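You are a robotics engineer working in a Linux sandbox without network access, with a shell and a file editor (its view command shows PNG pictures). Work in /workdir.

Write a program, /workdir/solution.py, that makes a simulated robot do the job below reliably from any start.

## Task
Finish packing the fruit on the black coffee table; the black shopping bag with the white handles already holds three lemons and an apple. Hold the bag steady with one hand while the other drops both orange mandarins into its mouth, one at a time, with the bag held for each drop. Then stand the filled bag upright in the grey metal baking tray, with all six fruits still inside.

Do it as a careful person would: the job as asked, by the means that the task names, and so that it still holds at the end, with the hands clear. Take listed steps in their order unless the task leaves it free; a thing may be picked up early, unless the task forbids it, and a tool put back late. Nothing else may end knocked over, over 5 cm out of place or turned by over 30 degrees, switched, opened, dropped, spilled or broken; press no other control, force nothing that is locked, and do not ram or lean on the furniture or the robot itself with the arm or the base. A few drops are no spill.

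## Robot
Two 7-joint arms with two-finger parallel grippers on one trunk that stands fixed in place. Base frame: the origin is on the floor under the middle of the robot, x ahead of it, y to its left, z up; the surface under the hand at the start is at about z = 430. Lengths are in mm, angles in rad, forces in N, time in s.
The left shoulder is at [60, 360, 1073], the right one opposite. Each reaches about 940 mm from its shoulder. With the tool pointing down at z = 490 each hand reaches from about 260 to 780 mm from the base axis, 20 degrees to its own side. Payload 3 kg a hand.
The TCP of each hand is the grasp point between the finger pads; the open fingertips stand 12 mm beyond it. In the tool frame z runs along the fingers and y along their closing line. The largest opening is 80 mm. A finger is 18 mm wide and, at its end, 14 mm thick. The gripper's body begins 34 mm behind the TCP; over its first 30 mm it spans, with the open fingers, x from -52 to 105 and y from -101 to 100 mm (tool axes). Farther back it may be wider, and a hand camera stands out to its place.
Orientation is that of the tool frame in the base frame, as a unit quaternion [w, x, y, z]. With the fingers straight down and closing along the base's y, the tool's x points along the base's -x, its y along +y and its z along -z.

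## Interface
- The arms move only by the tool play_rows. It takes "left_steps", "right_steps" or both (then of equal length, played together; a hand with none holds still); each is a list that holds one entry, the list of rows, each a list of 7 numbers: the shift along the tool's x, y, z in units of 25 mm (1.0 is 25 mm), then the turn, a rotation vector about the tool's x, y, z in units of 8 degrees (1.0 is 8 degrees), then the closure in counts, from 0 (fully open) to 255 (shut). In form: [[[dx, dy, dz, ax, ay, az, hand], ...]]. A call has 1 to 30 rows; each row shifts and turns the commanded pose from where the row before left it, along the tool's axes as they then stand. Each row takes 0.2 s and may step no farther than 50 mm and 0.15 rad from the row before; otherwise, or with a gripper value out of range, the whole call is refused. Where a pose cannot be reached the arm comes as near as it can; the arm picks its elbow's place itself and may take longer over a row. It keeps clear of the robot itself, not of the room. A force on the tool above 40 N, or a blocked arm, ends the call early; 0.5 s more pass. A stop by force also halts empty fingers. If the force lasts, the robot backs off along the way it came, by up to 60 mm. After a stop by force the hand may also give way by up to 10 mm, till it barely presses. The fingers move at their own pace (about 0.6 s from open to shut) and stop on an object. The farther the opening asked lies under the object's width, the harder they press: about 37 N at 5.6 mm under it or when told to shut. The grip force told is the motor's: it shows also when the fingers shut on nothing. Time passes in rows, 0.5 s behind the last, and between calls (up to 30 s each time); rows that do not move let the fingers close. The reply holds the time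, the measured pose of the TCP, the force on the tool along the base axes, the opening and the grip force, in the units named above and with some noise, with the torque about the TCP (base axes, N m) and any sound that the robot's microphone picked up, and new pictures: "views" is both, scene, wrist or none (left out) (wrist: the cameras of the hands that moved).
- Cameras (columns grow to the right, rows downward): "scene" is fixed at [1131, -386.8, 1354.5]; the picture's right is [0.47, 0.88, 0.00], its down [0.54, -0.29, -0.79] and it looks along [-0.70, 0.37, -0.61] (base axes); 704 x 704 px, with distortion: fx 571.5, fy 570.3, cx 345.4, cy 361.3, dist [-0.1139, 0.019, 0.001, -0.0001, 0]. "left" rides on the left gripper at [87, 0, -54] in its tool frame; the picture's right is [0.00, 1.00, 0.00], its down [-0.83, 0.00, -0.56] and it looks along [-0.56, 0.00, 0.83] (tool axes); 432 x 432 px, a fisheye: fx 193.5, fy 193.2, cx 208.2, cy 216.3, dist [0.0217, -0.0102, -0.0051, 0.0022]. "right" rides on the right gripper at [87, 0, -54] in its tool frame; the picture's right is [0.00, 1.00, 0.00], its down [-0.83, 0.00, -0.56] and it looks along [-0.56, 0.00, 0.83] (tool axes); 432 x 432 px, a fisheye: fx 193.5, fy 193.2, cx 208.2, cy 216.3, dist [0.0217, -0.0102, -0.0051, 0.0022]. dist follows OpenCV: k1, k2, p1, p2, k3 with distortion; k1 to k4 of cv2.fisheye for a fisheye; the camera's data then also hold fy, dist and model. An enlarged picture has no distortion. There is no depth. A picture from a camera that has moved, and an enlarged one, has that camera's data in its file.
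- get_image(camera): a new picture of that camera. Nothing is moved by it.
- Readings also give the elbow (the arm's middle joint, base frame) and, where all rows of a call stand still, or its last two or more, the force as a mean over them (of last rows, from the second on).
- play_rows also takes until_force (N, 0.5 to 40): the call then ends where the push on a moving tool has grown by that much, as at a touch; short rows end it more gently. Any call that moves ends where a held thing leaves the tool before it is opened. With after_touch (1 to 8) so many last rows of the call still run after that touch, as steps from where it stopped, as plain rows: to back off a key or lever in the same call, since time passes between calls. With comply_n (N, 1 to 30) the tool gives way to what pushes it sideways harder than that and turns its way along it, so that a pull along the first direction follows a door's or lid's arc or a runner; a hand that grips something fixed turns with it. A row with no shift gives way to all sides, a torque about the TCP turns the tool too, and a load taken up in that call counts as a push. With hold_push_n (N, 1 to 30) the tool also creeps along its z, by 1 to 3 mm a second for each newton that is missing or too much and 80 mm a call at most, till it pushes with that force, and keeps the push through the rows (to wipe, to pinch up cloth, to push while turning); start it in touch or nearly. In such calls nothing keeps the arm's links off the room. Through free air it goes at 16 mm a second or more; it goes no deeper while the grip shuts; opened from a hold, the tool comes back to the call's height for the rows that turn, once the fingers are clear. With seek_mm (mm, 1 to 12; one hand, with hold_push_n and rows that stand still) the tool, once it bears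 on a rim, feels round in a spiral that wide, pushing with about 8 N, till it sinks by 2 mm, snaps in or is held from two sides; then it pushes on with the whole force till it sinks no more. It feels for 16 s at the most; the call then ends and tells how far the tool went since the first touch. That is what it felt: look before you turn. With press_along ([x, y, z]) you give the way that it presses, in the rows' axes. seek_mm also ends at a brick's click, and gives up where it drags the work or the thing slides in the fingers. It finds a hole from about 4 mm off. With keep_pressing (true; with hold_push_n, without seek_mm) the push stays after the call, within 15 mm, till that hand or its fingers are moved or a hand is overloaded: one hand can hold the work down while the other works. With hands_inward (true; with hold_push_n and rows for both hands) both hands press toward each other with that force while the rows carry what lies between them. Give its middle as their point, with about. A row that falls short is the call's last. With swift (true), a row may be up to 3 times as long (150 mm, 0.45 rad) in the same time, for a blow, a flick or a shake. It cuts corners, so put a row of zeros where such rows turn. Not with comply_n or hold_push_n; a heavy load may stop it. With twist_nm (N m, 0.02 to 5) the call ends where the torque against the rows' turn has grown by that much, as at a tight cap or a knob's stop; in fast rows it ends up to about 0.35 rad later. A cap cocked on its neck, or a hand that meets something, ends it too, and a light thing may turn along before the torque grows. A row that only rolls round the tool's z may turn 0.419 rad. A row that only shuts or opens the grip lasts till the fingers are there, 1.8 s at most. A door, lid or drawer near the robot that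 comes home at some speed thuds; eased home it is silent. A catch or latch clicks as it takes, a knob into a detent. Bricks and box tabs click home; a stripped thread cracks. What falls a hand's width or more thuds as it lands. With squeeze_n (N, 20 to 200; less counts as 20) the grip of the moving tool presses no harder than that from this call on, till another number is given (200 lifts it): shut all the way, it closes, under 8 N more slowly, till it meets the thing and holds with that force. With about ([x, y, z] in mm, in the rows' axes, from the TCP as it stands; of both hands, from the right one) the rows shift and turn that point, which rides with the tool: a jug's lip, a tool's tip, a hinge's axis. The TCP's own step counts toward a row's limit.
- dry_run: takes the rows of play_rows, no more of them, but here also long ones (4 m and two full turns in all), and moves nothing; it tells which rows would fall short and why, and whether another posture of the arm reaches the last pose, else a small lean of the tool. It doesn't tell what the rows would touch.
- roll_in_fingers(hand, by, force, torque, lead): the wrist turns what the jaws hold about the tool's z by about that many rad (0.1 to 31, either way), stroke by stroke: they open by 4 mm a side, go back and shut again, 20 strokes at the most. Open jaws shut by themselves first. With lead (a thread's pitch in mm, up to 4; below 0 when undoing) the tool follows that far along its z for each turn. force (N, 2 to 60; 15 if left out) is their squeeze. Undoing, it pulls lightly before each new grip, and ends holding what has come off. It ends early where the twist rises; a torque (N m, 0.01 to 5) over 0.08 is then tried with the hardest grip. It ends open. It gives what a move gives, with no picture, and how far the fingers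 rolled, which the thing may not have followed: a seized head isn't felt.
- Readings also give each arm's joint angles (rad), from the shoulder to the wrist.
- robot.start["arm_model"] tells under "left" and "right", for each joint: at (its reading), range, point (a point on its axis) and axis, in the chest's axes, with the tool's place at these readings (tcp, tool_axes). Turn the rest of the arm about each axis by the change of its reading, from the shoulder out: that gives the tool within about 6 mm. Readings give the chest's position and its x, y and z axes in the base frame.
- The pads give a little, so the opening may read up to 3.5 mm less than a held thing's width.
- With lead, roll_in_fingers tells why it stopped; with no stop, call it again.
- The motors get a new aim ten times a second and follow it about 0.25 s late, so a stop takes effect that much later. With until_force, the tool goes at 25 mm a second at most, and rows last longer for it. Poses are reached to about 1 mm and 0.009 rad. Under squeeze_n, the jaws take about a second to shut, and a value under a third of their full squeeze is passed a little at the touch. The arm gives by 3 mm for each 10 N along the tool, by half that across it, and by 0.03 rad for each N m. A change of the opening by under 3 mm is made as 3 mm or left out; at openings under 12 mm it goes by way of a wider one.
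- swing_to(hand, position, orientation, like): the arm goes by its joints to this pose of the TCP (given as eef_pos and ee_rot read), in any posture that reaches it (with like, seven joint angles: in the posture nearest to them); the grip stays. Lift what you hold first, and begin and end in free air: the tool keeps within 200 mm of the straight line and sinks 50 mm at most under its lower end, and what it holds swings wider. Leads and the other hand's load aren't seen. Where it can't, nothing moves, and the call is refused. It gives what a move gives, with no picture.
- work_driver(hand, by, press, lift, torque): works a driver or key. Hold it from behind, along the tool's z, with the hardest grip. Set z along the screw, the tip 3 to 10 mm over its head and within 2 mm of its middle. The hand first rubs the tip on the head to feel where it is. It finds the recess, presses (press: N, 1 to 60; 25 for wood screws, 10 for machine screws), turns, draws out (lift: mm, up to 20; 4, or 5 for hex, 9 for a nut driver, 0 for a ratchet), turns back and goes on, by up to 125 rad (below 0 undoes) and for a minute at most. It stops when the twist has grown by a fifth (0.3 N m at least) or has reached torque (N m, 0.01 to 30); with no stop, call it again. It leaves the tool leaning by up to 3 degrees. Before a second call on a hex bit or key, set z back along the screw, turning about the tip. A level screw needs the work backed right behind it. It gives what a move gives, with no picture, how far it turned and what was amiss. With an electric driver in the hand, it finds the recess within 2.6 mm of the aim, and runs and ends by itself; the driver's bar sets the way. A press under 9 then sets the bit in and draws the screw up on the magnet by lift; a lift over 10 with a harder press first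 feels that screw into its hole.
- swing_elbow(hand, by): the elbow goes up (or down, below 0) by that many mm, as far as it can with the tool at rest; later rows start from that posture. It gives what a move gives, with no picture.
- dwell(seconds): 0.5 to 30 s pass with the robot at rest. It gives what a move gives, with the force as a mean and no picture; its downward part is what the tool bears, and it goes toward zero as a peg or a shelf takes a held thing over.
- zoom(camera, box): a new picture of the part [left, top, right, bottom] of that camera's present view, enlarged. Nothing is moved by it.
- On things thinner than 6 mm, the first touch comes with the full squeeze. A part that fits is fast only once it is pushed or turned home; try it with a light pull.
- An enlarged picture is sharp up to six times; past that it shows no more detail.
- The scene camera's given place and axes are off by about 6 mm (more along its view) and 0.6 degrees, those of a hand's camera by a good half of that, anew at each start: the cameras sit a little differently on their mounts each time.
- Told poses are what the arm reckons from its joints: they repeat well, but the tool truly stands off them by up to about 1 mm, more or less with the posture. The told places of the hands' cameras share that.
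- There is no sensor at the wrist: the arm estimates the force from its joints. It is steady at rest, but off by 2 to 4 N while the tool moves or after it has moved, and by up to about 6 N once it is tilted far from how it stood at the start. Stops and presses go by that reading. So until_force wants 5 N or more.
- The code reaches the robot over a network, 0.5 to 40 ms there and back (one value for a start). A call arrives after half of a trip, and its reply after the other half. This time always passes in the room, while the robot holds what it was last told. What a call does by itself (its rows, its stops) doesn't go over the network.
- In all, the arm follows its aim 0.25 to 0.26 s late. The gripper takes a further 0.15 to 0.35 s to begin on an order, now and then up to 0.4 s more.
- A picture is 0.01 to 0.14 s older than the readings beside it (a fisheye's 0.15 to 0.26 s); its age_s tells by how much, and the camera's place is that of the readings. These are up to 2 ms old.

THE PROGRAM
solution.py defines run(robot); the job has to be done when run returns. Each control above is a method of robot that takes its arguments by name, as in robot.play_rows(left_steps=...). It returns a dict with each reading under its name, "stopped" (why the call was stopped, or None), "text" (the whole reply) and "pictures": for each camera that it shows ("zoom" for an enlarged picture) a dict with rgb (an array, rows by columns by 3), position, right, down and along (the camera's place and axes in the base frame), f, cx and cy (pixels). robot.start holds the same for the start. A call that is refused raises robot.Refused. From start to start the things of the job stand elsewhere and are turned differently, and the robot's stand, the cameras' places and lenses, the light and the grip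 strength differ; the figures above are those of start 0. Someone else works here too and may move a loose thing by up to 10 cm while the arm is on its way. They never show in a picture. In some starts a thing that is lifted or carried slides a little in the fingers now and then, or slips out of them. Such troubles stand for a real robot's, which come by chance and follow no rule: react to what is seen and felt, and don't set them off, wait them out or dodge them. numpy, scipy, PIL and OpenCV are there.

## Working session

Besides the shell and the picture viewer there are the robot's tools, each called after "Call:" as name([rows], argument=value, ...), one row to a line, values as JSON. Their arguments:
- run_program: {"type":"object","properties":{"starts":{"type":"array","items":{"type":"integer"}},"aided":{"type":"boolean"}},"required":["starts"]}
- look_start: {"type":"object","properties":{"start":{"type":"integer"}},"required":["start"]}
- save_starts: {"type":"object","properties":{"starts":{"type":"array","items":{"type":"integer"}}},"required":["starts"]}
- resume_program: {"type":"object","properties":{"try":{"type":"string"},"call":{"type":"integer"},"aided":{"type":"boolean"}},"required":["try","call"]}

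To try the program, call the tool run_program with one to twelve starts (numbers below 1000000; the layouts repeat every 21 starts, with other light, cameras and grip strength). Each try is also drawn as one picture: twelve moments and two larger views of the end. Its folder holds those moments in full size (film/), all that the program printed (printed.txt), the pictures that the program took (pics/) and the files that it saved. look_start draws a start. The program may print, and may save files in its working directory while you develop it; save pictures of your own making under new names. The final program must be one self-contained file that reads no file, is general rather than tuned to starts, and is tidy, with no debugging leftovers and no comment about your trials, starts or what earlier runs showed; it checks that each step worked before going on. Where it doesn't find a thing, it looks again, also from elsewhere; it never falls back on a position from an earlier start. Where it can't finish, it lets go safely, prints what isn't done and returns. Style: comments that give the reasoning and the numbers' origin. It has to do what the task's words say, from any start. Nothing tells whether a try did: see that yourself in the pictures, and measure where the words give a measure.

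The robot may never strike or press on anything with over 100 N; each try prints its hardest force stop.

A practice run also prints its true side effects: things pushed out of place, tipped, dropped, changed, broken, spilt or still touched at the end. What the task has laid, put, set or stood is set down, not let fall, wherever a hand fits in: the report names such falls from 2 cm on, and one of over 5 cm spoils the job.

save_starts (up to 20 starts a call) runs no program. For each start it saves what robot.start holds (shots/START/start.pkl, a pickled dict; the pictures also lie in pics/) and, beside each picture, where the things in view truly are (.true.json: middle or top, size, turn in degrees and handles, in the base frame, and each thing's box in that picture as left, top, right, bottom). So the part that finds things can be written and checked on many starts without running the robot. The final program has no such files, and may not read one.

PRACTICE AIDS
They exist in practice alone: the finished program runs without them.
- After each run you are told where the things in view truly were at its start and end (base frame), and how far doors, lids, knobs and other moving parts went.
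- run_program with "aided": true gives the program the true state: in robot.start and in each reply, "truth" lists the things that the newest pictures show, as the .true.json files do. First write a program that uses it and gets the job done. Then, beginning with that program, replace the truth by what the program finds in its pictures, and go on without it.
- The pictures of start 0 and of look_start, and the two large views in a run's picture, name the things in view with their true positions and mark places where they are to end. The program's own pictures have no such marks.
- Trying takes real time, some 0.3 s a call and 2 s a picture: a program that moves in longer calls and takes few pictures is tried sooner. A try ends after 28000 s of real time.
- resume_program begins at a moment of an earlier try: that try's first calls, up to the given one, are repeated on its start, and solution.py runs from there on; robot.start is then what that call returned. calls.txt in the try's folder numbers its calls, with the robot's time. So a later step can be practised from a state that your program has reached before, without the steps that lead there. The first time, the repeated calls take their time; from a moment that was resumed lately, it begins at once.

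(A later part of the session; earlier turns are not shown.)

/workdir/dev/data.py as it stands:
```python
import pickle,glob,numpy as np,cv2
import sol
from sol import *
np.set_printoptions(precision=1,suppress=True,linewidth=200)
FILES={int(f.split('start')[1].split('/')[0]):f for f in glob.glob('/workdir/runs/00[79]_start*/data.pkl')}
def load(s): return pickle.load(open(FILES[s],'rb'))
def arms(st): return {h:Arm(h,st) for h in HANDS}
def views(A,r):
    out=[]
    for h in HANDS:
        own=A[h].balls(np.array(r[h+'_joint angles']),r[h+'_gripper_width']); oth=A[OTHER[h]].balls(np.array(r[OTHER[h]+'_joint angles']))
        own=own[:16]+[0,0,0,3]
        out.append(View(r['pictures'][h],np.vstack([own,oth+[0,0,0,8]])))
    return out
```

```bash
cd /workdir && cat dev/p4_job.py
```

```text
# ---------------------------------------------------------------- moving

SQUEEZE = 20            # the least there is; it carries either load and neither dents nor crumples
TOUCH = 9               # the force reading wanders by up to 4 while the arm moves
# Openings that mean a thing is held: its thickness, less what the pads give.
HELD_WIDTH = {"mandarin": (42, 68), "bag": (8, 22)}


class Setback(Exception):
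    """A step did not work out; the job is taken up again from a fresh look."""


class Body:
    """The robot's controls, in poses instead of rows."""

    def __init__(self, robot):
        self.robot = robot
        self.reading = dict(robot.start)
        self.arms = {hand: Arm(hand, robot.start) for hand in HANDS}
        self.load = dict.fromkeys(HANDS)
        self.way_back = {hand: [] for hand in HANDS}

    def pose(self, hand):
        w, *xyz = self.reading[hand + "_ee_rot"]
        return make_poses(self.reading[hand + "_eef_pos"], Rotation.from_quat([*xyz, w]).as_matrix())

    def joints(self, hand):
        return np.array(self.reading[hand + "_joint angles"], float)

    def width(self, hand):
        return self.reading[hand + "_gripper_width"]

    def balls(self, hand):
        return self.arms[hand].balls(self.joints(hand), self.width(hand))

    def holding(self, load):
        return [hand for hand in HANDS if self.load[hand] == load]

    def view(self, hand):
        self.reading.update(self.robot.get_image(camera=hand))
        own = self.balls(hand)[:16] + [0, 0, 0, 3]      # fingers and palm
        if self.load[hand] == "mandarin":
            own = np.vstack([own, [*self.pose(hand)[:, 3], FRUIT_RADIUS + 8]])
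        return View(self.reading["pictures"][hand], np.vstack([own, self.balls(OTHER[hand]) + [0, 0, 0, 8]]))

    def rows(self, hand, steps):
        rows, before = [], self.pose(hand)
        for step in steps:
            shift = before[:, :3].T @ (step[:, 3] - before[:, 3])
            twist = rotation_vector(before[:, :3].T @ step[:, :3])
            rows.append([*map(float, shift / 25), *map(float, np.degrees(twist) / 8), 255 * bool(self.load[hand])])
            before = step
        return [rows]

    def follow(self, paths, length=35, angle=0.12, **options):
        """Move hands together through poses, by so many mm and rad a row. Gives why it stopped, if it did."""
        hands = list(paths)
        steps = subdivide(np.array([[self.pose(hand), *paths[hand]] for hand in hands]), length, angle)
        for part in np.array_split(steps, -(-steps.shape[1] // 30), axis=1):
            rows = {hand + "_steps": self.rows(hand, own) for hand, own in zip(hands, part)}
            self.reading.update(self.robot.play_rows(**rows, **options))
            if self.reading["stopped"]:
                return self.reading["stopped"]
        return None

    def move(self, paths, length=35, angle=0.12, **options):
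        """Follow paths and make sure that the hands arrived with what they held."""
        stopped = self.follow(paths, length, angle, **options)
        self.check_grips()
        if stopped:
            raise Setback(stopped)
        for hand, path in paths.items():
            if np.linalg.norm(self.pose(hand)[:, 3] - path[-1][:, 3]) > 6:
                raise Setback(f"the {hand} hand fell short")

    def enter(self, hand, plan):
        """Swing to the top of a planned path and go down to its first stop."""
        top, first = plan.path[:2]
        *xyz, w = Rotation.from_matrix(top[:, :3]).as_quat().tolist()
        self.reading.update(self.robot.swing_to(hand=hand, position=top[:, 3].tolist(), orientation=[w, *xyz],
                                                like=plan.top.tolist()))
        self.check_grips()
        if self.reading["stopped"]:
            raise Setback(self.reading["stopped"])
        if top[2, 3] > first[2, 3]:
            self.way_back[hand] = [top]
            self.move({hand: [first]})

    def approach(self, grips):
        """Bring hands from their hover poses to grips, slowly enough to stop at a touch."""
        for hand, grip in grips.items():
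            self.way_back[hand] = list(descents(backed_off(grip, HOVER))[::-1])
        self.move({hand: [backed_off(grip, HOVER * 0.7)] for hand, grip in grips.items()}, 20)
        self.move({hand: [grip] for hand, grip in grips.items()}, 5, until_force=TOUCH)

    def retreat(self, hands):
        """Go back the way the hands came: along the fingers first, or they would hook a handle."""
        paths = {hand: self.way_back[hand] for hand in hands if self.way_back[hand]}
        if len({len(path) for path in paths.values()}) > 1:
            for hand in paths:
                self.retreat([hand])
        elif paths:
            stopped = self.follow(paths, 25)
            if not stopped:
                self.way_back.update({hand: [] for hand in paths})
            self.check_grips()
            if stopped:
                raise Setback(stopped)

    def set_grip(self, hands, load):
        """Shut hands on a load, or open them with None."""
        self.load.update(dict.fromkeys(hands, load))
        rows = {hand + "_steps": [[[0] * 6 + [255 * bool(load)]] * 4] for hand in hands}
        self.reading.update(self.robot.play_rows(**rows, squeeze_n=SQUEEZE))

    def lost(self):
        """The hands that are shut without their load between the fingers."""
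        return [hand for hand, load in self.load.items()
                if load and not HELD_WIDTH[load][0] < self.width(hand) < HELD_WIDTH[load][1]]

    def check_grips(self):
        for hand in self.lost():
            raise Setback(f"the {hand} hand does not hold the {self.load[hand]}")


# ---------------------------------------------------------------- the job

class Job:
    def __init__(self, robot):
        self.body = Body(robot)
        self.room = Room()
        self.way_round = 0.0        # evidence so far that room.bag is the right way round
        self.dropper = None
        self.packed = 0
        self.lifted = False

    def room_for(self, hand):
        return self.room._replace(other_arm=self.body.balls(OTHER[hand]))

    def plan(self, planner, hand, *arguments):
        return planner(self.body.arms[hand], self.body.joints(hand), self.room_for(hand), *arguments)

    def act(self, planner, hand, *arguments):
        """Plan an action and go to its first stop. Gives its last pose."""
        plan = self.plan(planner, hand, *arguments)
        if plan is None:
            raise Setback(f"the {hand} arm has no free way")
        self.body.enter(hand, plan)
        return plan.path[-1]

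    # ---- looking

    def look_from(self, hand, eye, spins=np.radians([0, -45, 45, -90, 90, 180])):
        """The view from about a place, in a list that is empty if the hand cannot go there."""
        plan = self.plan(plan_look, hand, np.array(eye, float), spins)
        if plan is None:
            return []
        self.body.enter(hand, plan)
        view = self.body.view(hand)
        self.body.retreat([hand])
        return [view]

    def park(self, hand):
        """Go to the place high over the hand's own side, which overlooks the table."""
        plan = self.plan(plan_look, hand, np.array([520, 290 * SIDE[hand], 1100.0]), [0.0])
        if plan and np.abs(plan.top - self.body.joints(hand)).max() > 0.1:
            self.body.enter(hand, plan)

    def note_bag(self, bag, views):
        """Take over a sighting of the bag, keeping count of which way round it stands."""
        if self.room.bag and np.cos(bag.yaw - self.room.bag.yaw) < 0:
            bag = other_way_round(bag)
        self.way_round += rim_evidence(views, bag) - rim_evidence(views, other_way_round(bag))
        if self.way_round < 0:
            bag, self.way_round = other_way_round(bag), -self.way_round
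        if bag.lean < 0.01:
            # Standing upright, its height is that of its ground, which is known better than it is seen.
            in_tray = self.room.tray and self.room.tray.outside(bag.foot, TRAY_HALF - BAG_HALF) < 0
            bag = Placed([*bag.foot[:2], TABLE_Z + TRAY_FLOOR * bool(in_tray), bag.yaw, 0, 0])
        self.room = self.room._replace(bag=bag)

    def interpret(self, views):
        """Find all the things in some views. Gives what is missing, or None."""
        if not self.body.holding("bag"):
            bag = find_bag(views)
            if bag is None:
                return "the bag"
            self.note_bag(bag, views)
        bag, table, clutter = self.room.bag, self.room.table, self.room.clutter
        tray = find_tray(views, bag)
        if tray is None and self.room.tray is None:
            return "the tray"
        if table is None:
            table = find_table(views, bag)
            clutter = find_clutter(views, table, bag, tray)
        self.room = Room(table, bag, tray or self.room.tray, clutter, find_mandarins(views, table, bag))
        loose = len(self.room.mandarins) + len(self.body.holding("mandarin"))
        return "a mandarin" if loose + self.packed < 2 else None

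    def survey(self):
        """Look over the table from both sides, and from further places while something is missing."""
        free = [hand for hand in HANDS if self.body.load[hand] != "bag"]
        for hand in free:
            self.park(hand)
        views = [self.body.view(hand) for hand in free]
        missing = self.interpret(views)
        # Between them these places see the table on all sides of the bag, wherever it stands.
        for x, y in ((620, 0), (380, 0), (700, 250), (700, -250), (330, 450), (330, -450), (620, 500), (620, -500)):
            if not missing:
                return
            hand = max(free, key=lambda hand: SIDE[hand] * (y or -self.bag_side()))
            views += self.look_from(hand, [x, y, 1000])
            self.park(hand)
            missing = self.interpret(views)
        if missing:
            raise Setback(f"cannot find {missing}")

    def bag_side(self):
        return np.sign(self.room.bag.foot[1]) if self.room.bag else 1

    def see_bag(self, hands, views=()):
        """Look at the handles from near by. Gives the views; the bag must still be about where it was."""
        views = [*views, *(self.body.view(hand) for hand in hands)]
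        fit = fit_bag(views, self.room.bag)
        top = [0, 0, BAR_HEIGHT]
        if not good(fit, 6) or np.linalg.norm((fit.placed.to_base(top) - self.room.bag.to_base(top))[:2]) > 20:
            raise Setback("the bag is no longer where it was")
        self.note_bag(fit.placed, views)
        return views

    # ---- mandarins

    def pick(self, hand, mandarin):
        grip = self.act(plan_pick, hand, mandarin)
        for limit in (25, 13):      # from the hover pose, and again with the fingers around it
            seen = centre_fruit(self.body.view(hand), mandarin)
            if seen is None or np.linalg.norm(seen - mandarin) > limit:
                raise Setback("the mandarin is no longer where it was")
            if limit == 25:
                grip, mandarin = moved(grip, seen - mandarin), seen
                self.body.approach({hand: grip})
        self.body.set_grip([hand], "mandarin")
        self.body.check_grips()
        self.room = self.room.without(mandarin)
        self.body.retreat([hand])

    def put_down(self, hand):
        """Set the held mandarin on a free place of the table that the other hand reaches as well."""
        room, arms = self.room, self.body.arms
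        places = level(FRUIT_Z - TABLE_Z)[::8, ::8].reshape(-1, 3)
        space = np.min([-room.table.outside(places, TABLE_HALF), room.bag.outside(places, BAG_HALF) - 20,
                        room.tray.outside(places, TRAY_HALF), room.clutter_distance(places) - 40,
                        *(np.linalg.norm(places - other, axis=1) - 50 for other in room.mandarins)], 0)
        reach = np.max([np.linalg.norm((places - arm.shoulder)[:, :2], axis=1) for arm in arms.values()], 0)
        cost = crowding(space, 35, 90) + crowding(-reach, -670, -590)
        for index in np.argsort(cost)[:min(np.isfinite(cost).sum(), 12)]:
            # Held at the tilt that it was picked with, it comes to lie on its flat side and stays.
            plan = self.plan(plan_pick, hand, places[index], self.body.pose(hand)[2, :3])
            if plan and self.can_pack(OTHER[hand], places[index]):
                break
        else:
            raise Setback("there is no free place for the mandarin")
        self.body.enter(hand, plan)
        self.body.way_back[hand] = list(plan.path[-2::-1])
        self.body.move({hand: [moved(plan.path[-1], [0, 0, 15])]}, 20)
        self.body.follow({hand: [moved(plan.path[-1], [0, 0, -2])]}, 1.5, until_force=6)
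        self.body.set_grip([hand], None)
        self.room = room._replace(mandarins=[*room.mandarins, places[index]])
        self.body.retreat([hand])

    def can_pack(self, hand, mandarin):
        """Whether a hand can pick a mandarin while the other one holds the bag."""
        arms, holder = self.body.arms, OTHER[hand]
        joints = self.body.joints(holder)
        if self.body.load[holder] != "bag":
            hold = plan_hold(arms[holder], joints, self.room)
            if hold is None:
                return False
            joints = hold.bottom
        room = self.room._replace(other_arm=arms[holder].balls(joints))
        return plan_pick(arms[hand], self.body.joints(hand), room, mandarin) is not None

    def bring_within_reach(self):
        """Let the holding hand first move any mandarin that the dropping hand cannot get at."""
        holder = OTHER[self.dropper]
        for mandarin in self.room.mandarins:
            if not self.can_pack(self.dropper, mandarin):
                self.release()
                self.park(self.dropper)
                self.pick(holder, mandarin)
                self.put_down(holder)

    def drop(self, hand):
        self.act(plan_drop, hand, 1 if self.packed else -1)
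        self.body.check_grips()
        self.body.set_grip([hand], None)
        self.packed += 1
        self.debug("drop", [self.body.view(hand)])
        self.body.retreat([hand])
        self.debug("dropped", self.look_from(hand, self.room.bag.to_base([0, 0, 480])))

    def pack(self):
        if self.dropper is None:
            self.dropper = "right" if self.bag_side() > 0 else "left"
        dropper, holder = self.dropper, OTHER[self.dropper]
        if self.body.load[holder] == "mandarin":
            self.put_down(holder)
        self.bring_within_reach()
        while self.room.mandarins or self.body.load[dropper]:
            if not self.body.load[holder]:
                self.grasp_bag({holder: self.act(plan_hold, holder)})
            if not self.body.load[dropper]:
                shoulder = self.body.arms[dropper].shoulder
                self.pick(dropper, max(self.room.mandarins, key=lambda place: np.linalg.norm(place - shoulder)))
            self.drop(dropper)
        self.release()

    # ---- the bag

    def grasp_bag(self, grips):
        """From the hover poses: aim anew, go in, look once more, and shut."""
        planned_for = self.room.bag
        views = self.see_bag(grips)
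        seen = self.room.bag
        if np.cos(seen.yaw - planned_for.yaw) < 0:
            raise Setback("the bag stands the other way round")
        self.body.approach({hand: carried(grip, planned_for, [seen])[0] for hand, grip in grips.items()})
        self.see_bag(grips)
        if np.linalg.norm(self.room.bag.foot - seen.foot) > 9:
            raise Setback("the bag has moved")
        # Shutting centres the handles between the fingers, so the bag ends where they aimed.
        self.room = self.room._replace(bag=seen)
        self.body.set_grip(list(grips), "bag")
        self.body.check_grips()

    def release(self):
        hands = self.body.holding("bag")
        if hands:
            self.body.set_grip(hands, None)
            self.body.retreat(hands)

    def measure_tray(self):
        """Fit the tray from near by, with the camera turned both ways so that its errors cancel."""
        tray = self.room.tray
        hand = "left" if tray.foot[1] > self.room.bag.foot[1] else "right"
        views = []
        for spin in (0, np.pi):
            views += self.look_from(hand, [*tray.foot[:2], TABLE_Z + 350], [wrap(tray.yaw, np.pi) + spin])
        self.park(hand)
        fit = fit_tray(views, tray, self.room.bag) if views else None
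        tray = fit.placed if fit and good(fit, 20) else find_tray(views, self.room.bag) if views else tray
        if tray is None:
            raise Setback("cannot find the tray")
        self.room = self.room._replace(tray=tray)

    def carry_to(self, places):
        """Move the bag with both hands through some places, slowly enough that the fruit lies still."""
        bag, grips = self.held
        self.body.move({hand: carried(grip, bag, places) for hand, grip in grips.items()}, 16, 0.04)
        self.room = self.room._replace(bag=places[-1])

    def set_down(self, depth):
        """Lower the bag till it stands, open, and draw the hands back."""
        hands = [hand for hand in self.body.holding("bag") if hand not in self.body.lost()]
        if hands:
            self.body.follow({hand: [moved(self.body.pose(hand), [0, 0, -depth])] for hand in hands},
                             1.5, until_force=7)
        self.lifted = False
        for hand in self.body.holding("bag"):
            self.body.way_back[hand] = list(descents(backed_off(self.body.pose(hand), HOVER))[::-1])
        self.release()

    def carry(self, goal):
        carry = plan_carry(self.body.arms, {hand: self.body.joints(hand) for hand in HANDS}, self.room, goal)
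        if carry is None:
            raise Setback("the arms cannot carry the bag there")
        for hand in sorted(HANDS, key=lambda hand: -SIDE[hand] * self.bag_side()):
            self.body.enter(hand, carry.plans[hand])
        self.grasp_bag({hand: plan.path[-1] for hand, plan in carry.plans.items()})
        self.held = self.room.bag, {hand: self.body.pose(hand) for hand in HANDS}
        _, way = plan_way(self.room, self.room.bag, carry.end)
        self.lifted = True
        self.carry_to(way[:1])
        for part in (way[1:4], way[4:7], way[7:]):
            self.carry_to(part)
            self.debug("carry", [self.body.view(hand) for hand in HANDS])
        self.set_down(way[-1].foot[2] - goal.foot[2] + 1)
        self.room = self.room._replace(bag=carry.end)

    def stand_in_tray(self):
        self.measure_tray()
        tray = self.room.tray
        self.carry(Placed([*tray.foot[:2], TABLE_Z + TRAY_FLOOR, tray.yaw, 0, 0]))
        self.debug("end", [self.body.view(hand) for hand in HANDS])
        for hand in HANDS:
            self.park(hand)

    def debug(self, *a):
        pass

    def recover(self):
        """Bring the hands back up after a setback; a good grip on a standing bag or a fruit is kept."""
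        if self.lifted:
            self.set_down(self.room.bag.foot[2] - TABLE_Z + 1)
        if len(self.body.holding("bag")) == 2:
            self.release()
        if self.body.lost():
            self.body.set_grip(self.body.lost(), None)
        self.body.retreat([hand for hand in HANDS if self.body.load[hand] != "bag"])


def run(robot):
    job = Job(robot)
    for _ in range(6):
        try:
            job.recover()
            job.survey()
            job.pack()
            job.stand_in_tray()
            print("Done.")
            return
        except (Setback, robot.Refused) as setback:
            print("Setback:", setback)
```

```bash
cd /workdir; cat dev/dbg.py; cat dev/e1.py; cat dev/tplan.py; diff dev/old/p3_rim.py dev/p3_plan.py
```

```text
# ---- dev wrapper
import pickle, time as _time, traceback, inspect
_run = run
class _Proxy:
    def __init__(s, robot):
        s.r = robot; s.start = robot.start; s.Refused = robot.Refused; s.f = open('log.txt', 'w'); s.n = 0; s.last = dict(robot.start)
        s.views = []; s.job = None
    def log(s, *a):
        s.f.write(' '.join(str(x) for x in a) + '\n'); s.f.flush()
    def __getattr__(s, name):
        fn = getattr(s.r, name)
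        def call(**kw):
            st = [f.function for f in inspect.stack(0)[1:9]]
            who = '<'.join(x for x in st if x not in ('follow', 'move', '_run', 'run', '_run_code', '_run_module_as_main', '<listcomp>', '<genexpr>', '<module>', 'w', 'call'))[:44]
            s.n += 1
            try: r = fn(**kw)
            except Exception as e:
                s.log(s.n, name, who, 'REFUSED', e); raise
            s.last.update(r)
            hands = [h for h in HANDS if h + '_steps' in kw or kw.get('hand') == h]
            o = ''
            for h in hands:
                o += ' | %s %s w%.1f F%s' % (h[0], np.round(r[h + '_eef_pos']).astype(int).tolist(), r[h + '_gripper_width'], np.round(r[h + '_wrist_force']).astype(int).tolist())
                if name == 'swing_to': o += ' dq%.2f dp%.1f' % (np.abs(np.array(kw['like']) - r[h + '_joint angles']).max(), np.linalg.norm(np.array(kw['position']) - r[h + '_eef_pos']))
                if name == 'swing_to' or 'until_force' in kw: o += ' q' + str(np.round(r[h + '_joint angles'], 2).tolist())
            if 'heard' in r.get('text', ''): o += ' ' + r['text'][r['text'].index('heard'):][:30].split('\n')[0]
            if name == 'get_image':
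                o += ' ' + kw['camera']
                for t in r.get('truth', []):
                    if t['name'] in ('shopping bag', 'baking sheet', 'mandarin'): o += ' %s%s' % (t['name'][0], [int(v) for v in t['centre']] + [int(t['yaw']), int(t['tilt'])])
                s.views.append((s.n, who, dict(s.last, pictures={kw['camera']: r['pictures'][kw['camera']]}), dict(s.job.body.load) if s.job else None, s.job.room._replace(clutter=None) if s.job else None))
            s.log(s.n, 't%.0f' % s.last['clock'], name[:5], who, o, 'STOP ' + r['stopped'] if r.get('stopped') else '')
            return r
        return call
def _p(x):
    return None if x is None else [round(float(v), 1) for v in (*x.foot, np.degrees(x.yaw), np.degrees(x.lean))]
def run(robot):
    P = _Proxy(robot); g = globals(); t0 = _time.process_time()
    init = Job.__init__
    def ini(self, r): init(self, r); P.job = self
    Job.__init__ = ini
    def wrapf(name, show):
        f = g[name]
        def w(*a, **k):
            r = f(*a, **k); P.log('    ', name, show(r, a)); return r
        g[name] = w
    wrapf('fit_bag', lambda r, a: (_p(r.placed), round(float(r.share), 2), int(r.visible)) if r.share > .6 else '-')
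    wrapf('fit_tray', lambda r, a: (_p(r.placed), round(float(r.share), 2), int(r.visible)) if r.share > .6 else '-')
    wrapf('find_mandarins', lambda r, a: [np.round(m[:2]).tolist() for m in r])
    wrapf('centre_fruit', lambda r, a: None if r is None else np.round(r[:2], 1).tolist())
    for n in ('plan_pick', 'plan_drop', 'plan_hold'): wrapf(n, lambda r, a: r and (round(float(r.cost), 1), np.round(r.bottom, 2).tolist()))
    wrapf('plan_carry', lambda r, a: r and (round(float(r.cost), 1), _p(r.end), [np.round(p.bottom, 2).tolist() for p in r.plans.values()]))
    for n in ('count_fruit',):
        if n in g: wrapf(n, lambda r, a: r)
    S = Setback.__init__
    def si(self, *a): S(self, *a); P.log('SETBACK', *a)
    Setback.__init__ = si
    try: _run(P)
    except Exception:
        P.log(traceback.format_exc()); print(traceback.format_exc()[-600:])
    P.log('cpu %.0f' % (_time.process_time() - t0))
    pickle.dump([(n, who, {k: v for k, v in r.items() if k not in ('arm_model', 'text')}, load, room and [x.pose if x else None for x in room[:3]]) for n, who, r, load, room in P.views], open('views.pkl', 'wb'))

def run(robot):
    f=open('log.txt','w')
    def log(*a): f.write(' '.join(str(x) for x in a)+'\n'); f.flush()
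    np.set_printoptions(precision=1,suppress=True,linewidth=200)
    B=Body(robot); cnt={'left':0,'right':0}
    rows0=B.rows
    def rows(hand,steps):
        r=rows0(hand,steps)
        for x in r[0]: x[6]=cnt[hand]
        return r
    B.rows=rows
    def bag():
        r=robot.get_image(camera='right')
        t=[t for t in r['truth'] if t['name']=='shopping bag']
        if not t: t=[t for t in robot.get_image(camera='scene')['truth'] if t['name']=='shopping bag']
        t=t[0]; return Placed([*t['centre'][:2],t['centre'][2]-189,np.radians(t['yaw']),0,0]),t['tilt']
    def st(tag,hands=HANDS,look=True):
        r=B.reading; o=''
        if look: b,tilt=bag(); o='tilt %d z%d '%(tilt,b.foot[2])
        for h in hands:
            o+='| %s %s w%.1f g%.0f F%s '%(h[0],b.to_own(B.pose(h)[:,3])-[9,0,BAR_HEIGHT] if look else '',r[h+'_gripper_width'],r[h+'_grip_force'],np.round(r[h+'_wrist_force']))
        log('%.0f'%r['clock'],tag,o,(r.get('stopped') or '')[:70])
    def grip(hands,c,n=4,**kw):
        for h in hands: cnt[h]=c
        B.reading.update(robot.play_rows(**{h+'_steps':[[[0]*6+[c]]*n] for h in hands},**kw))
    def goto(poses):
        for h,p in poses.items(): B.follow({h:[p]},35)
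    one=lambda v:np.array([v],float)
    for name,c,lean in (('deep sq20',255,34),('deep c215',215,34),('deep sq20 l15',255,15)):
        b,_=bag()
        G={h:handle_grips(b,SIDE[h],one(0),one(lean),one(0),one(0))[0] for h in HANDS}
        for h in HANDS: B.follow({h:list(descents(backed_off(G[h],HOVER)))})
        B.follow({h:[G[h]] for h in HANDS},10); st(name+' open')
        grip(HANDS,c,squeeze_n=20); st(name+' shut')
        P={h:B.pose(h) for h in HANDS}
        for d in ([0,0,33],[0,-120,33],[0,-240,33],[0,-120,33],[0,0,33],[0,-120,33],[0,-240,33],[0,-120,33],[0,0,33]):
            B.follow({h:[moved(P[h],d)] for h in HANDS},12); st(name+str(d))
            if min(B.reading[h+'_grip_force'] for h in HANDS)<1 or min(B.width(h) for h in HANDS)<5: break
        B.follow({h:[moved(B.pose(h),[0,0,-33])] for h in HANDS},3); st('down')
        grip(HANDS,0); B.follow({h:[backed_off(B.pose(h),HOVER)] for h in HANDS},20); st('free')
    B.follow({'left':[make_poses([450,480,1000],DOWN)]})
    b,_=bag()
    g=make_poses(b.to_base([-98,0,BAG_HEIGHT-24]),b.frame@turn('z',np.pi/2)@DOWN)
    B.follow({'right':[moved(B.pose('right'),[0,0,60]),moved(g,[0,0,220]),moved(g,[0,0,60])]}); B.follow({'right':[g]},10)
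    grip(['right'],255,squeeze_n=200); st('rim shut',['right'])
    for d in ([0,0,60],[0,-120,60],[0,-240,60],[0,-120,60],[0,0,60],[0,-120,60],[0,-240,60],[0,-120,60],[0,0,60]):
        B.follow({'right':[moved(g,d)]},12); st('rim'+str(d),['right'])
        if B.width('right')<1: break
    B.follow({'right':[moved(B.pose('right'),[0,0,-58])]},3); grip(['right'],0); B.follow({'right':[moved(B.pose('right'),[0,0,150])]}); st('end',['right'])
from data import *
import time,sys
def desc(p):
    g=p[-1]; return 'z%s x%s'%((g[:,2]*57).round()[:2],(g[:2,0]).round(1))
def qs(q): return np.array2string(q,precision=1)
def setup(s):
    d=load(s); A=arms(d['start']); T=d['T']; tb=T['shopping bag'][0]; tt=T['baking sheet'][0]
    V=views(A,d['survey']); bag=Placed([*tb['centre'][:2],430,np.radians(tb['yaw']),0,0]); tray=Placed([*tt['centre'][:2],430,np.radians(tt['yaw']+90),0,0])
    ta=find_table(V,bag); ms=[np.array(c) for c in {tuple(t['centre']) for t in T['mandarin']}]
    room=Room(ta,bag,tray,find_clutter(V,ta,bag,tray),ms); r=d['survey']
    return room,A,{h:np.array(r[h+'_joint angles']) for h in HANDS}
if __name__=='__main__':
  for s in map(int,sys.argv[1:]):
    room,A,Q=setup(s); ho='left' if room.bag.foot[1]>0 else 'right'; dr=OTHER[ho]; print('---',s); t0=time.time()
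    def show(name,h,p):
        if p is None: print(' ',name,'NONE'); return
        print(' ',name,'%.1f'%p.cost,p.path[-1][:,3].round(),desc(p.path),qs(p.bottom),'gap %.0f'%room._replace(mandarins=[]).clearance(A[h].balls(p.bottom)))
    hp=plan_hold(A[ho],Q[ho],room._replace(other_arm=A[dr].balls(Q[dr]))); rh=room._replace(other_arm=A[ho].balls(hp.bottom))
    for i,m in enumerate(room.mandarins):
        p=plan_pick(A[dr],Q[dr],rh,m)
        if p is None or p.cost>2.5: show('pick',dr,p); show('  other',ho,plan_pick(A[ho],Q[ho],room._replace(other_arm=A[dr].balls(Q[dr])),m))
        p=plan_drop(A[dr],p.top if p else Q[dr],rh,2*i-1)
        if p is None or p.cost>2.5: show('drop',dr,p)
    t=time.time(); c=plan_carry(A,Q,room._replace(mandarins=[]),Placed([*room.tray.foot[:2],434,room.tray.yaw,0,0]))
    if c: print('  carry %.1f'%c.cost,np.array(plan_carry.info),desc(c.plans['left'].path),'|',desc(c.plans['right'].path),'%.1fs %.1fs'%(t-t0,time.time()-t))
    else: print('  carry NONE')
212,220c212,217
< def rim_grips(bag, end):
<     """Ways to pinch the rim of a long wall, towards one end of the bag: poses, costs and places.
< 
<     The walls pinch firmly. The round handles do not, and a pinch on them crumples the bag.
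<     """
<     wall, along, lean, depth, spin = combinations((-1, 1), (15, 30, 45), (-10, 0, 10, 20, 30), (20, 13, 6), (90, -90))
<     places = np.c_[wall * WALL_X, end * along, BAG_HEIGHT - depth]
<     frames = bag.frame @ turn("x", -end * np.radians(lean)) @ tool_frames(spin, 0 * spin, 0 * spin)
<     return make_poses(bag.to_base(places), frames), ((20 - depth) / 8) ** 2 + (lean / 40) ** 2, places
---
> def handle_grips(bag, side, along, lean, pitch, flip):
>     """Grips across the bar of the handle on one side, leaning outwards (angles in deg)."""
>     frames = bag.frame @ tool_frames(0 * lean, pitch, -side * lean) @ turn("z", np.pi * flip)
>     bar = bag.to_base(np.outer(along, [1, 0, 0]) + [0, side * HANDLE_Y, BAR_HEIGHT])
>     # The bar lies 3 behind the TCP, so that an error in height does not put it at the fingertips.
>     return backed_off(make_poses(bar, frames), -12)
224,226c221,225
<     """A path onto the rim, near the end on the arm's own side, which leaves most of the mouth free."""
<     grips, costs, places = rim_grips(room.bag, np.sign(room.bag.to_own(arm.shoulder * [1, 3, 1])[1]))
<     costs = costs / 4 - np.abs(places[:, 1]) / 15
---
>     """A path onto the handle on the arm's own side. Pinched straight across, the bag crumples."""
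>     side = np.sign(room.bag.to_own(arm.shoulder * [1, 3, 1])[1])
>     along, lean, pitch, flip = combinations([HANDLE_SHIFT], (35, 28), range(-24, 25, 12), (0, 1))
>     grips = handle_grips(room.bag, side, along, lean, pitch, flip)
>     costs = (35 - lean) / 7 + (pitch / 40) ** 2
265c264
<     """Grips on both long walls that both arms can keep all the way to a goal, either way round."""
---
>     """Grips on both handles that both arms can keep all the way to a goal, either way round."""
266a266,267
>     along, lean, pitch, flip = combinations((-22, 0, 22), (52, 43, 34), range(-36, 37, 9), (0, 1))
>     costs = ((52 - lean) / 15) ** 2 + (pitch / 45) ** 2 + np.abs(along) / 100
269c270
<     for swing, left_end in itertools.product((nearest, nearest - np.copysign(np.pi, nearest)), (1, -1)):
---
>     for swing, left_side in itertools.product((nearest, nearest - np.copysign(np.pi, nearest)), (1, -1)):
271c272,273
<         crossed = any(place.frame[1, 1] * left_end < -0.6 for place in (bag, end))
---
>         sides = {"left": left_side, "right": -left_side}
>         crossed = any(place.frame[1, 1] * left_side < -0.6 for place in (bag, end))
277c279
<             grips, costs, places = rim_grips(bag, left_end * SIDE[hand])
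---
>             grips = handle_grips(bag, sides[hand], along, lean, pitch, flip)
279c281
<             down = weigh(arm, joints[hand], paths, costs, room, keep=400)
---
>             down = weigh(arm, joints[hand], paths, costs, room, keep=300)
285c287
<                 options[hand] = down._replace(cost=down.cost + cost), paths, track[:, moments], places[down.index]
---
>                 options[hand] = down._replace(cost=down.cost + cost), paths, track[:, moments]
287c289
<         for place in np.unique(options["left"][3][:, :2], axis=0) if len(options) == 2 else ():
---
>         for shift in set(along) if len(options) == 2 else ():
289,290c291,292
<             for hand, (down, _, track, places) in options.items():
<                 cost = np.where((places[:, :2] == place * SIDE[hand]).all(1), down.cost, np.inf)
---
>             for hand, (down, _, track) in options.items():
>                 cost = np.where(along[down.index] == shift * SIDE[hand], down.cost, np.inf)
299c301
<                     (down, paths, *_), pick = options[hand], picks[hand][choice]
---
>                     (down, paths, _), pick = options[hand], picks[hand][choice]
302c304
<                 plan_carry.info = gaps[pair], found[0], plans["left"].cost, plans["right"].cost, np.degrees(swing), *place, *(731 - p.path[-1][2, 3] for p in plans.values())
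---
>                 plan_carry.info = gaps[pair], found[0], plans["left"].cost, plans["right"].cost, np.degrees(swing), shift
303a306
> 
```

```bash
cd /workdir && cat dev/tv.py dev/sets.py dev/t14.py dev/moved.py dev/tsee.py dev/data.py; ls runs shots | head -100
```

```text
from data import *
import sys
def runviews(d):
    st=load(0)['start']
    V=pickle.load(open(f'/workdir/runs/{d}/views.pkl','rb'))
    A=arms(st); out={}
    for n,who,r,ld,room in V:
        h=list(r['pictures'])[0]
        own=A[h].balls(np.array(r[h+'_joint angles']),r[h+'_gripper_width'])[:16]+[0,0,0,3]
        if ld and ld[h]=='mandarin': own=np.vstack([own,[*r[h+'_eef_pos'],FRUIT_RADIUS+8]])
        oth=A[OTHER[h]].balls(np.array(r[OTHER[h]+'_joint angles']),r[OTHER[h]+'_gripper_width'])+[0,0,0,8]
        out[n]=(View(r['pictures'][h],np.vstack([own,oth])),who,r,ld,room)
    return out
if __name__=='__main__':
    V=runviews(sys.argv[1]); ims=[]
    for n in map(int,sys.argv[2:]):
        v,who,r,ld,room=V[n]; im=list(r['pictures'].values())[0]['rgb'][...,::-1].copy()
        im[v.free==0]=(im[v.free==0]*0.6+[80,0,0]).clip(0,255); ims.append(im)
    while len(ims)%3 and len(ims)>3: ims.append(ims[0]*0)
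    cv2.imwrite('v.png',np.vstack([np.hstack(ims[i:i+3]) for i in range(0,len(ims),3)]))
from tv import *
def T(r,name):
    t=[t for t in r['truth'] if t['name']==name]; return t[0] if t else None
def bagp(t): return Placed([*t['centre'][:2],t['centre'][2]-189,np.radians(t['yaw']),0,0])
def trayp(t): return Placed([*t['centre'][:2],430,np.radians(t['yaw']+90),0,0])
def sets(pattern='01[23]_start*',old=True):
    """(name, kind, views, bag truth, tray truth)"""
    if old:
      for s in sorted(FILES):
        d=load(s); A=arms(d['start']); b=bagp(d['T']['shopping bag'][0]); t=trayp(d['T']['baking sheet'][0])
        yield f'o{s}','survey',views(A,d['survey']),b,t
    for f in sorted(glob.glob(f'/workdir/runs/{pattern}/views.pkl')):
        name=f.split('/')[3]; V=runviews(name); groups=[]; b=t=None
        for n,(v,who,r,ld,room) in V.items():
            tb,tt=T(r,'shopping bag'),T(r,'baking sheet')
            b=tb or b; t=tt or t
            if b is None or t is None: continue
            h=list(r['pictures'])[0]; z=r[h+'_eef_pos'][2]
            kind=('survey' if who.startswith('view<survey') else 'extra' if 'survey' in who else 'tray' if 'measure_tray' in who else ('hover' if z>830 else 'grip') if 'see_bag' in who else 'carry' if who.startswith('view<carry') else 'end' if who.startswith('view<stand') else 'other')
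            if groups and groups[-1][1]==kind and n-groups[-1][5]<=(5 if kind=='tray' else 1): groups[-1][2].append(v); groups[-1][5]=n
            else: groups.append([f'{name[1:3]}s{name[9:]}:{n}',kind,[v],b,t,n])
        for g in groups:
            if g[3]['tilt']<3: yield g[0],g[1],g[2],bagp(g[3]),trayp(g[4])
from sets import *
ims=[]
g=np.stack(np.meshgrid(np.arange(-100,100,2.),np.arange(-128,128,2.),[32.],indexing='ij'),-1)[:,:,0]
for f in sorted(glob.glob('/workdir/runs/01[23]_start*/views.pkl')):
    name=f.split('/')[3]
    for n,(v,who,r,ld,room) in runviews(name).items():
        if 'look_from<drop' not in who: continue
        b=Placed(room[1]); rgb=list(r['pictures'].values())[0]['rgb']
        im=cv2.remap(rgb,v.project(b.to_base(g)),None,cv2.INTER_LINEAR)
        s=cv2.GaussianBlur(im.astype(np.float32),(0,0),1); R,G,B=cv2.split(s)
        warm=np.clip((R-B)/(R+B+30)*6-0.7,0,1); hue=(G-B)/np.maximum(R-B,1)
        h=cv2.applyColorMap((hue.clip(0,1)*255).astype(np.uint8),cv2.COLORMAP_JET)*(warm>.5)[...,None]
        im=(255*(im[...,::-1]/255)**.6).astype(np.uint8).copy(); cv2.putText(im,name[9:]+':%d'%n,(2,10),0,.35,(255,255,255)); ims.append(np.hstack([im,h.astype(np.uint8)]))
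while len(ims)%4: ims.append(ims[0]*0)
cv2.imwrite('v.png',cv2.resize(np.vstack([np.hstack(ims[i:i+4]) for i in range(0,len(ims),4)]),None,fx=1.5,fy=1.5))
import pickle,glob,sys,numpy as np
for f in sorted(glob.glob(f'/workdir/runs/{sys.argv[1]}/views.pkl')):
    V=pickle.load(open(f,'rb')); seen={}; o=''
    for n,who,r,ld,room in V:
        for t in r.get('truth',[]):
            c=np.array(t['centre'])
            if t['name'] in('lemon','apple') or (t['name']=='mandarin' and c[2]>456): continue
            L=seen.setdefault(t['name'],[])
            if all(np.linalg.norm(c-x)>12 for x in L):
                L.append(c)
                if len(L)>(2 if t['name']=='mandarin' else 1) and (t['name']!='shopping bag' or len(L)<3): o+=' %s@%d%s%s'%(t['name'][:4],n,who.split('<')[1][:6],c.astype(int).tolist())
    print(f.split('/')[3],o[:300])
from data import *
import time,warnings,sys
ims=[]
for s in sorted(FILES):
    d=load(s); A=arms(d['start']); T=d['T']; tb=T['shopping bag'][0]; tt=T['baking sheet'][0]; tm=np.array([t['centre'] for t in T['mandarin']])
    for k in('survey','near'):
        t=time.time(); V=views(A,d[k]); b=find_bag(V)
        o=f'{s} {k[0]} '
        if b is None: print(o,'NO BAG'); continue
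        if abs(wrap(b.yaw-np.radians(tb['yaw'])))>1: b=other_way_round(b)
        e=rim_evidence(V,b)-rim_evidence(V,other_way_round(b))
        o+=f"bag {b.foot-[*tb['centre'][:2],430]} {np.degrees(wrap(b.yaw-np.radians(tb['yaw']))):.1f} {np.degrees(b.lean):.0f} e{e:.1f}"
        tr=find_tray(V,b)
        if tr is None: o+=f' NO TRAY'; tr=Placed([*tt['centre'],np.radians(tt['yaw']+90),0,0])
        else: o+=f" | tray {tr.foot[:2]-tt['centre'][:2]} {np.degrees(wrap(tr.yaw+np.pi/2-np.radians(tt['yaw']),np.pi)):.1f}"
        ta=find_table(V,b); o+=f" | tab {ta.foot[:2]} {np.degrees(ta.yaw):.0f}"
        m=find_mandarins(V,ta,b); o+=' | m '+' '.join('%.0f'%np.linalg.norm(tm-x,axis=1).min() for x in m)
        c=find_clutter(V,ta,b,tr); n,lab,st,ce=cv2.connectedComponentsWithStats((c==0).astype(np.uint8))
        o+=' | c '+' '.join('(%d,%d %dx%d)'%(120+4*ce[i][1],-720+4*ce[i][0],st[i][3]*4,st[i][2]*4) for i in range(1,n))
        print(o,'%.1f'%(time.time()-t))
import pickle,glob,numpy as np,cv2
import sol
from sol import *
np.set_printoptions(precision=1,suppress=True,linewidth=200)
FILES={int(f.split('start')[1].split('/')[0]):f for f in glob.glob('/workdir/runs/00[79]_start*/data.pkl')}
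def load(s): return pickle.load(open(FILES[s],'rb'))
def arms(st): return {h:Arm(h,st) for h in HANDS}
def views(A,r):
    out=[]
    for h in HANDS:
        own=A[h].balls(np.array(r[h+'_joint angles']),r[h+'_gripper_width']); oth=A[OTHER[h]].balls(np.array(r[OTHER[h]+'_joint angles']))
        own=own[:16]+[0,0,0,3]
        out.append(View(r['pictures'][h],np.vstack([own,oth+[0,0,0,8]])))
    return out
runs:
003_start0
004_start0
005_start0
006_start0
007_start0
007_start1
007_start10
007_start11
007_start2
007_start3
007_start4
007_start5
007_start6
007_start7
007_start8
007_start9
008_start10
008_start4
009_start12
009_start13
009_start14
009_start15
009_start16
009_start17
009_start18
009_start19
009_start20
009_start21
009_start22
009_start29
010_start0
011_start0
012_start0
013_start1
013_start10
013_start2
013_start3
013_start4
013_start5
013_start6
013_start7
013_start8
013_start9
014_start2
014_start7

shots:
0
1
10
11
12
13
14
15
16
17
18
19
2
20
21
22
23
24
25
26
27
28
29
3
30
31
32
33
34
35
36
37
38
39
4
5
6
7
8
9
```

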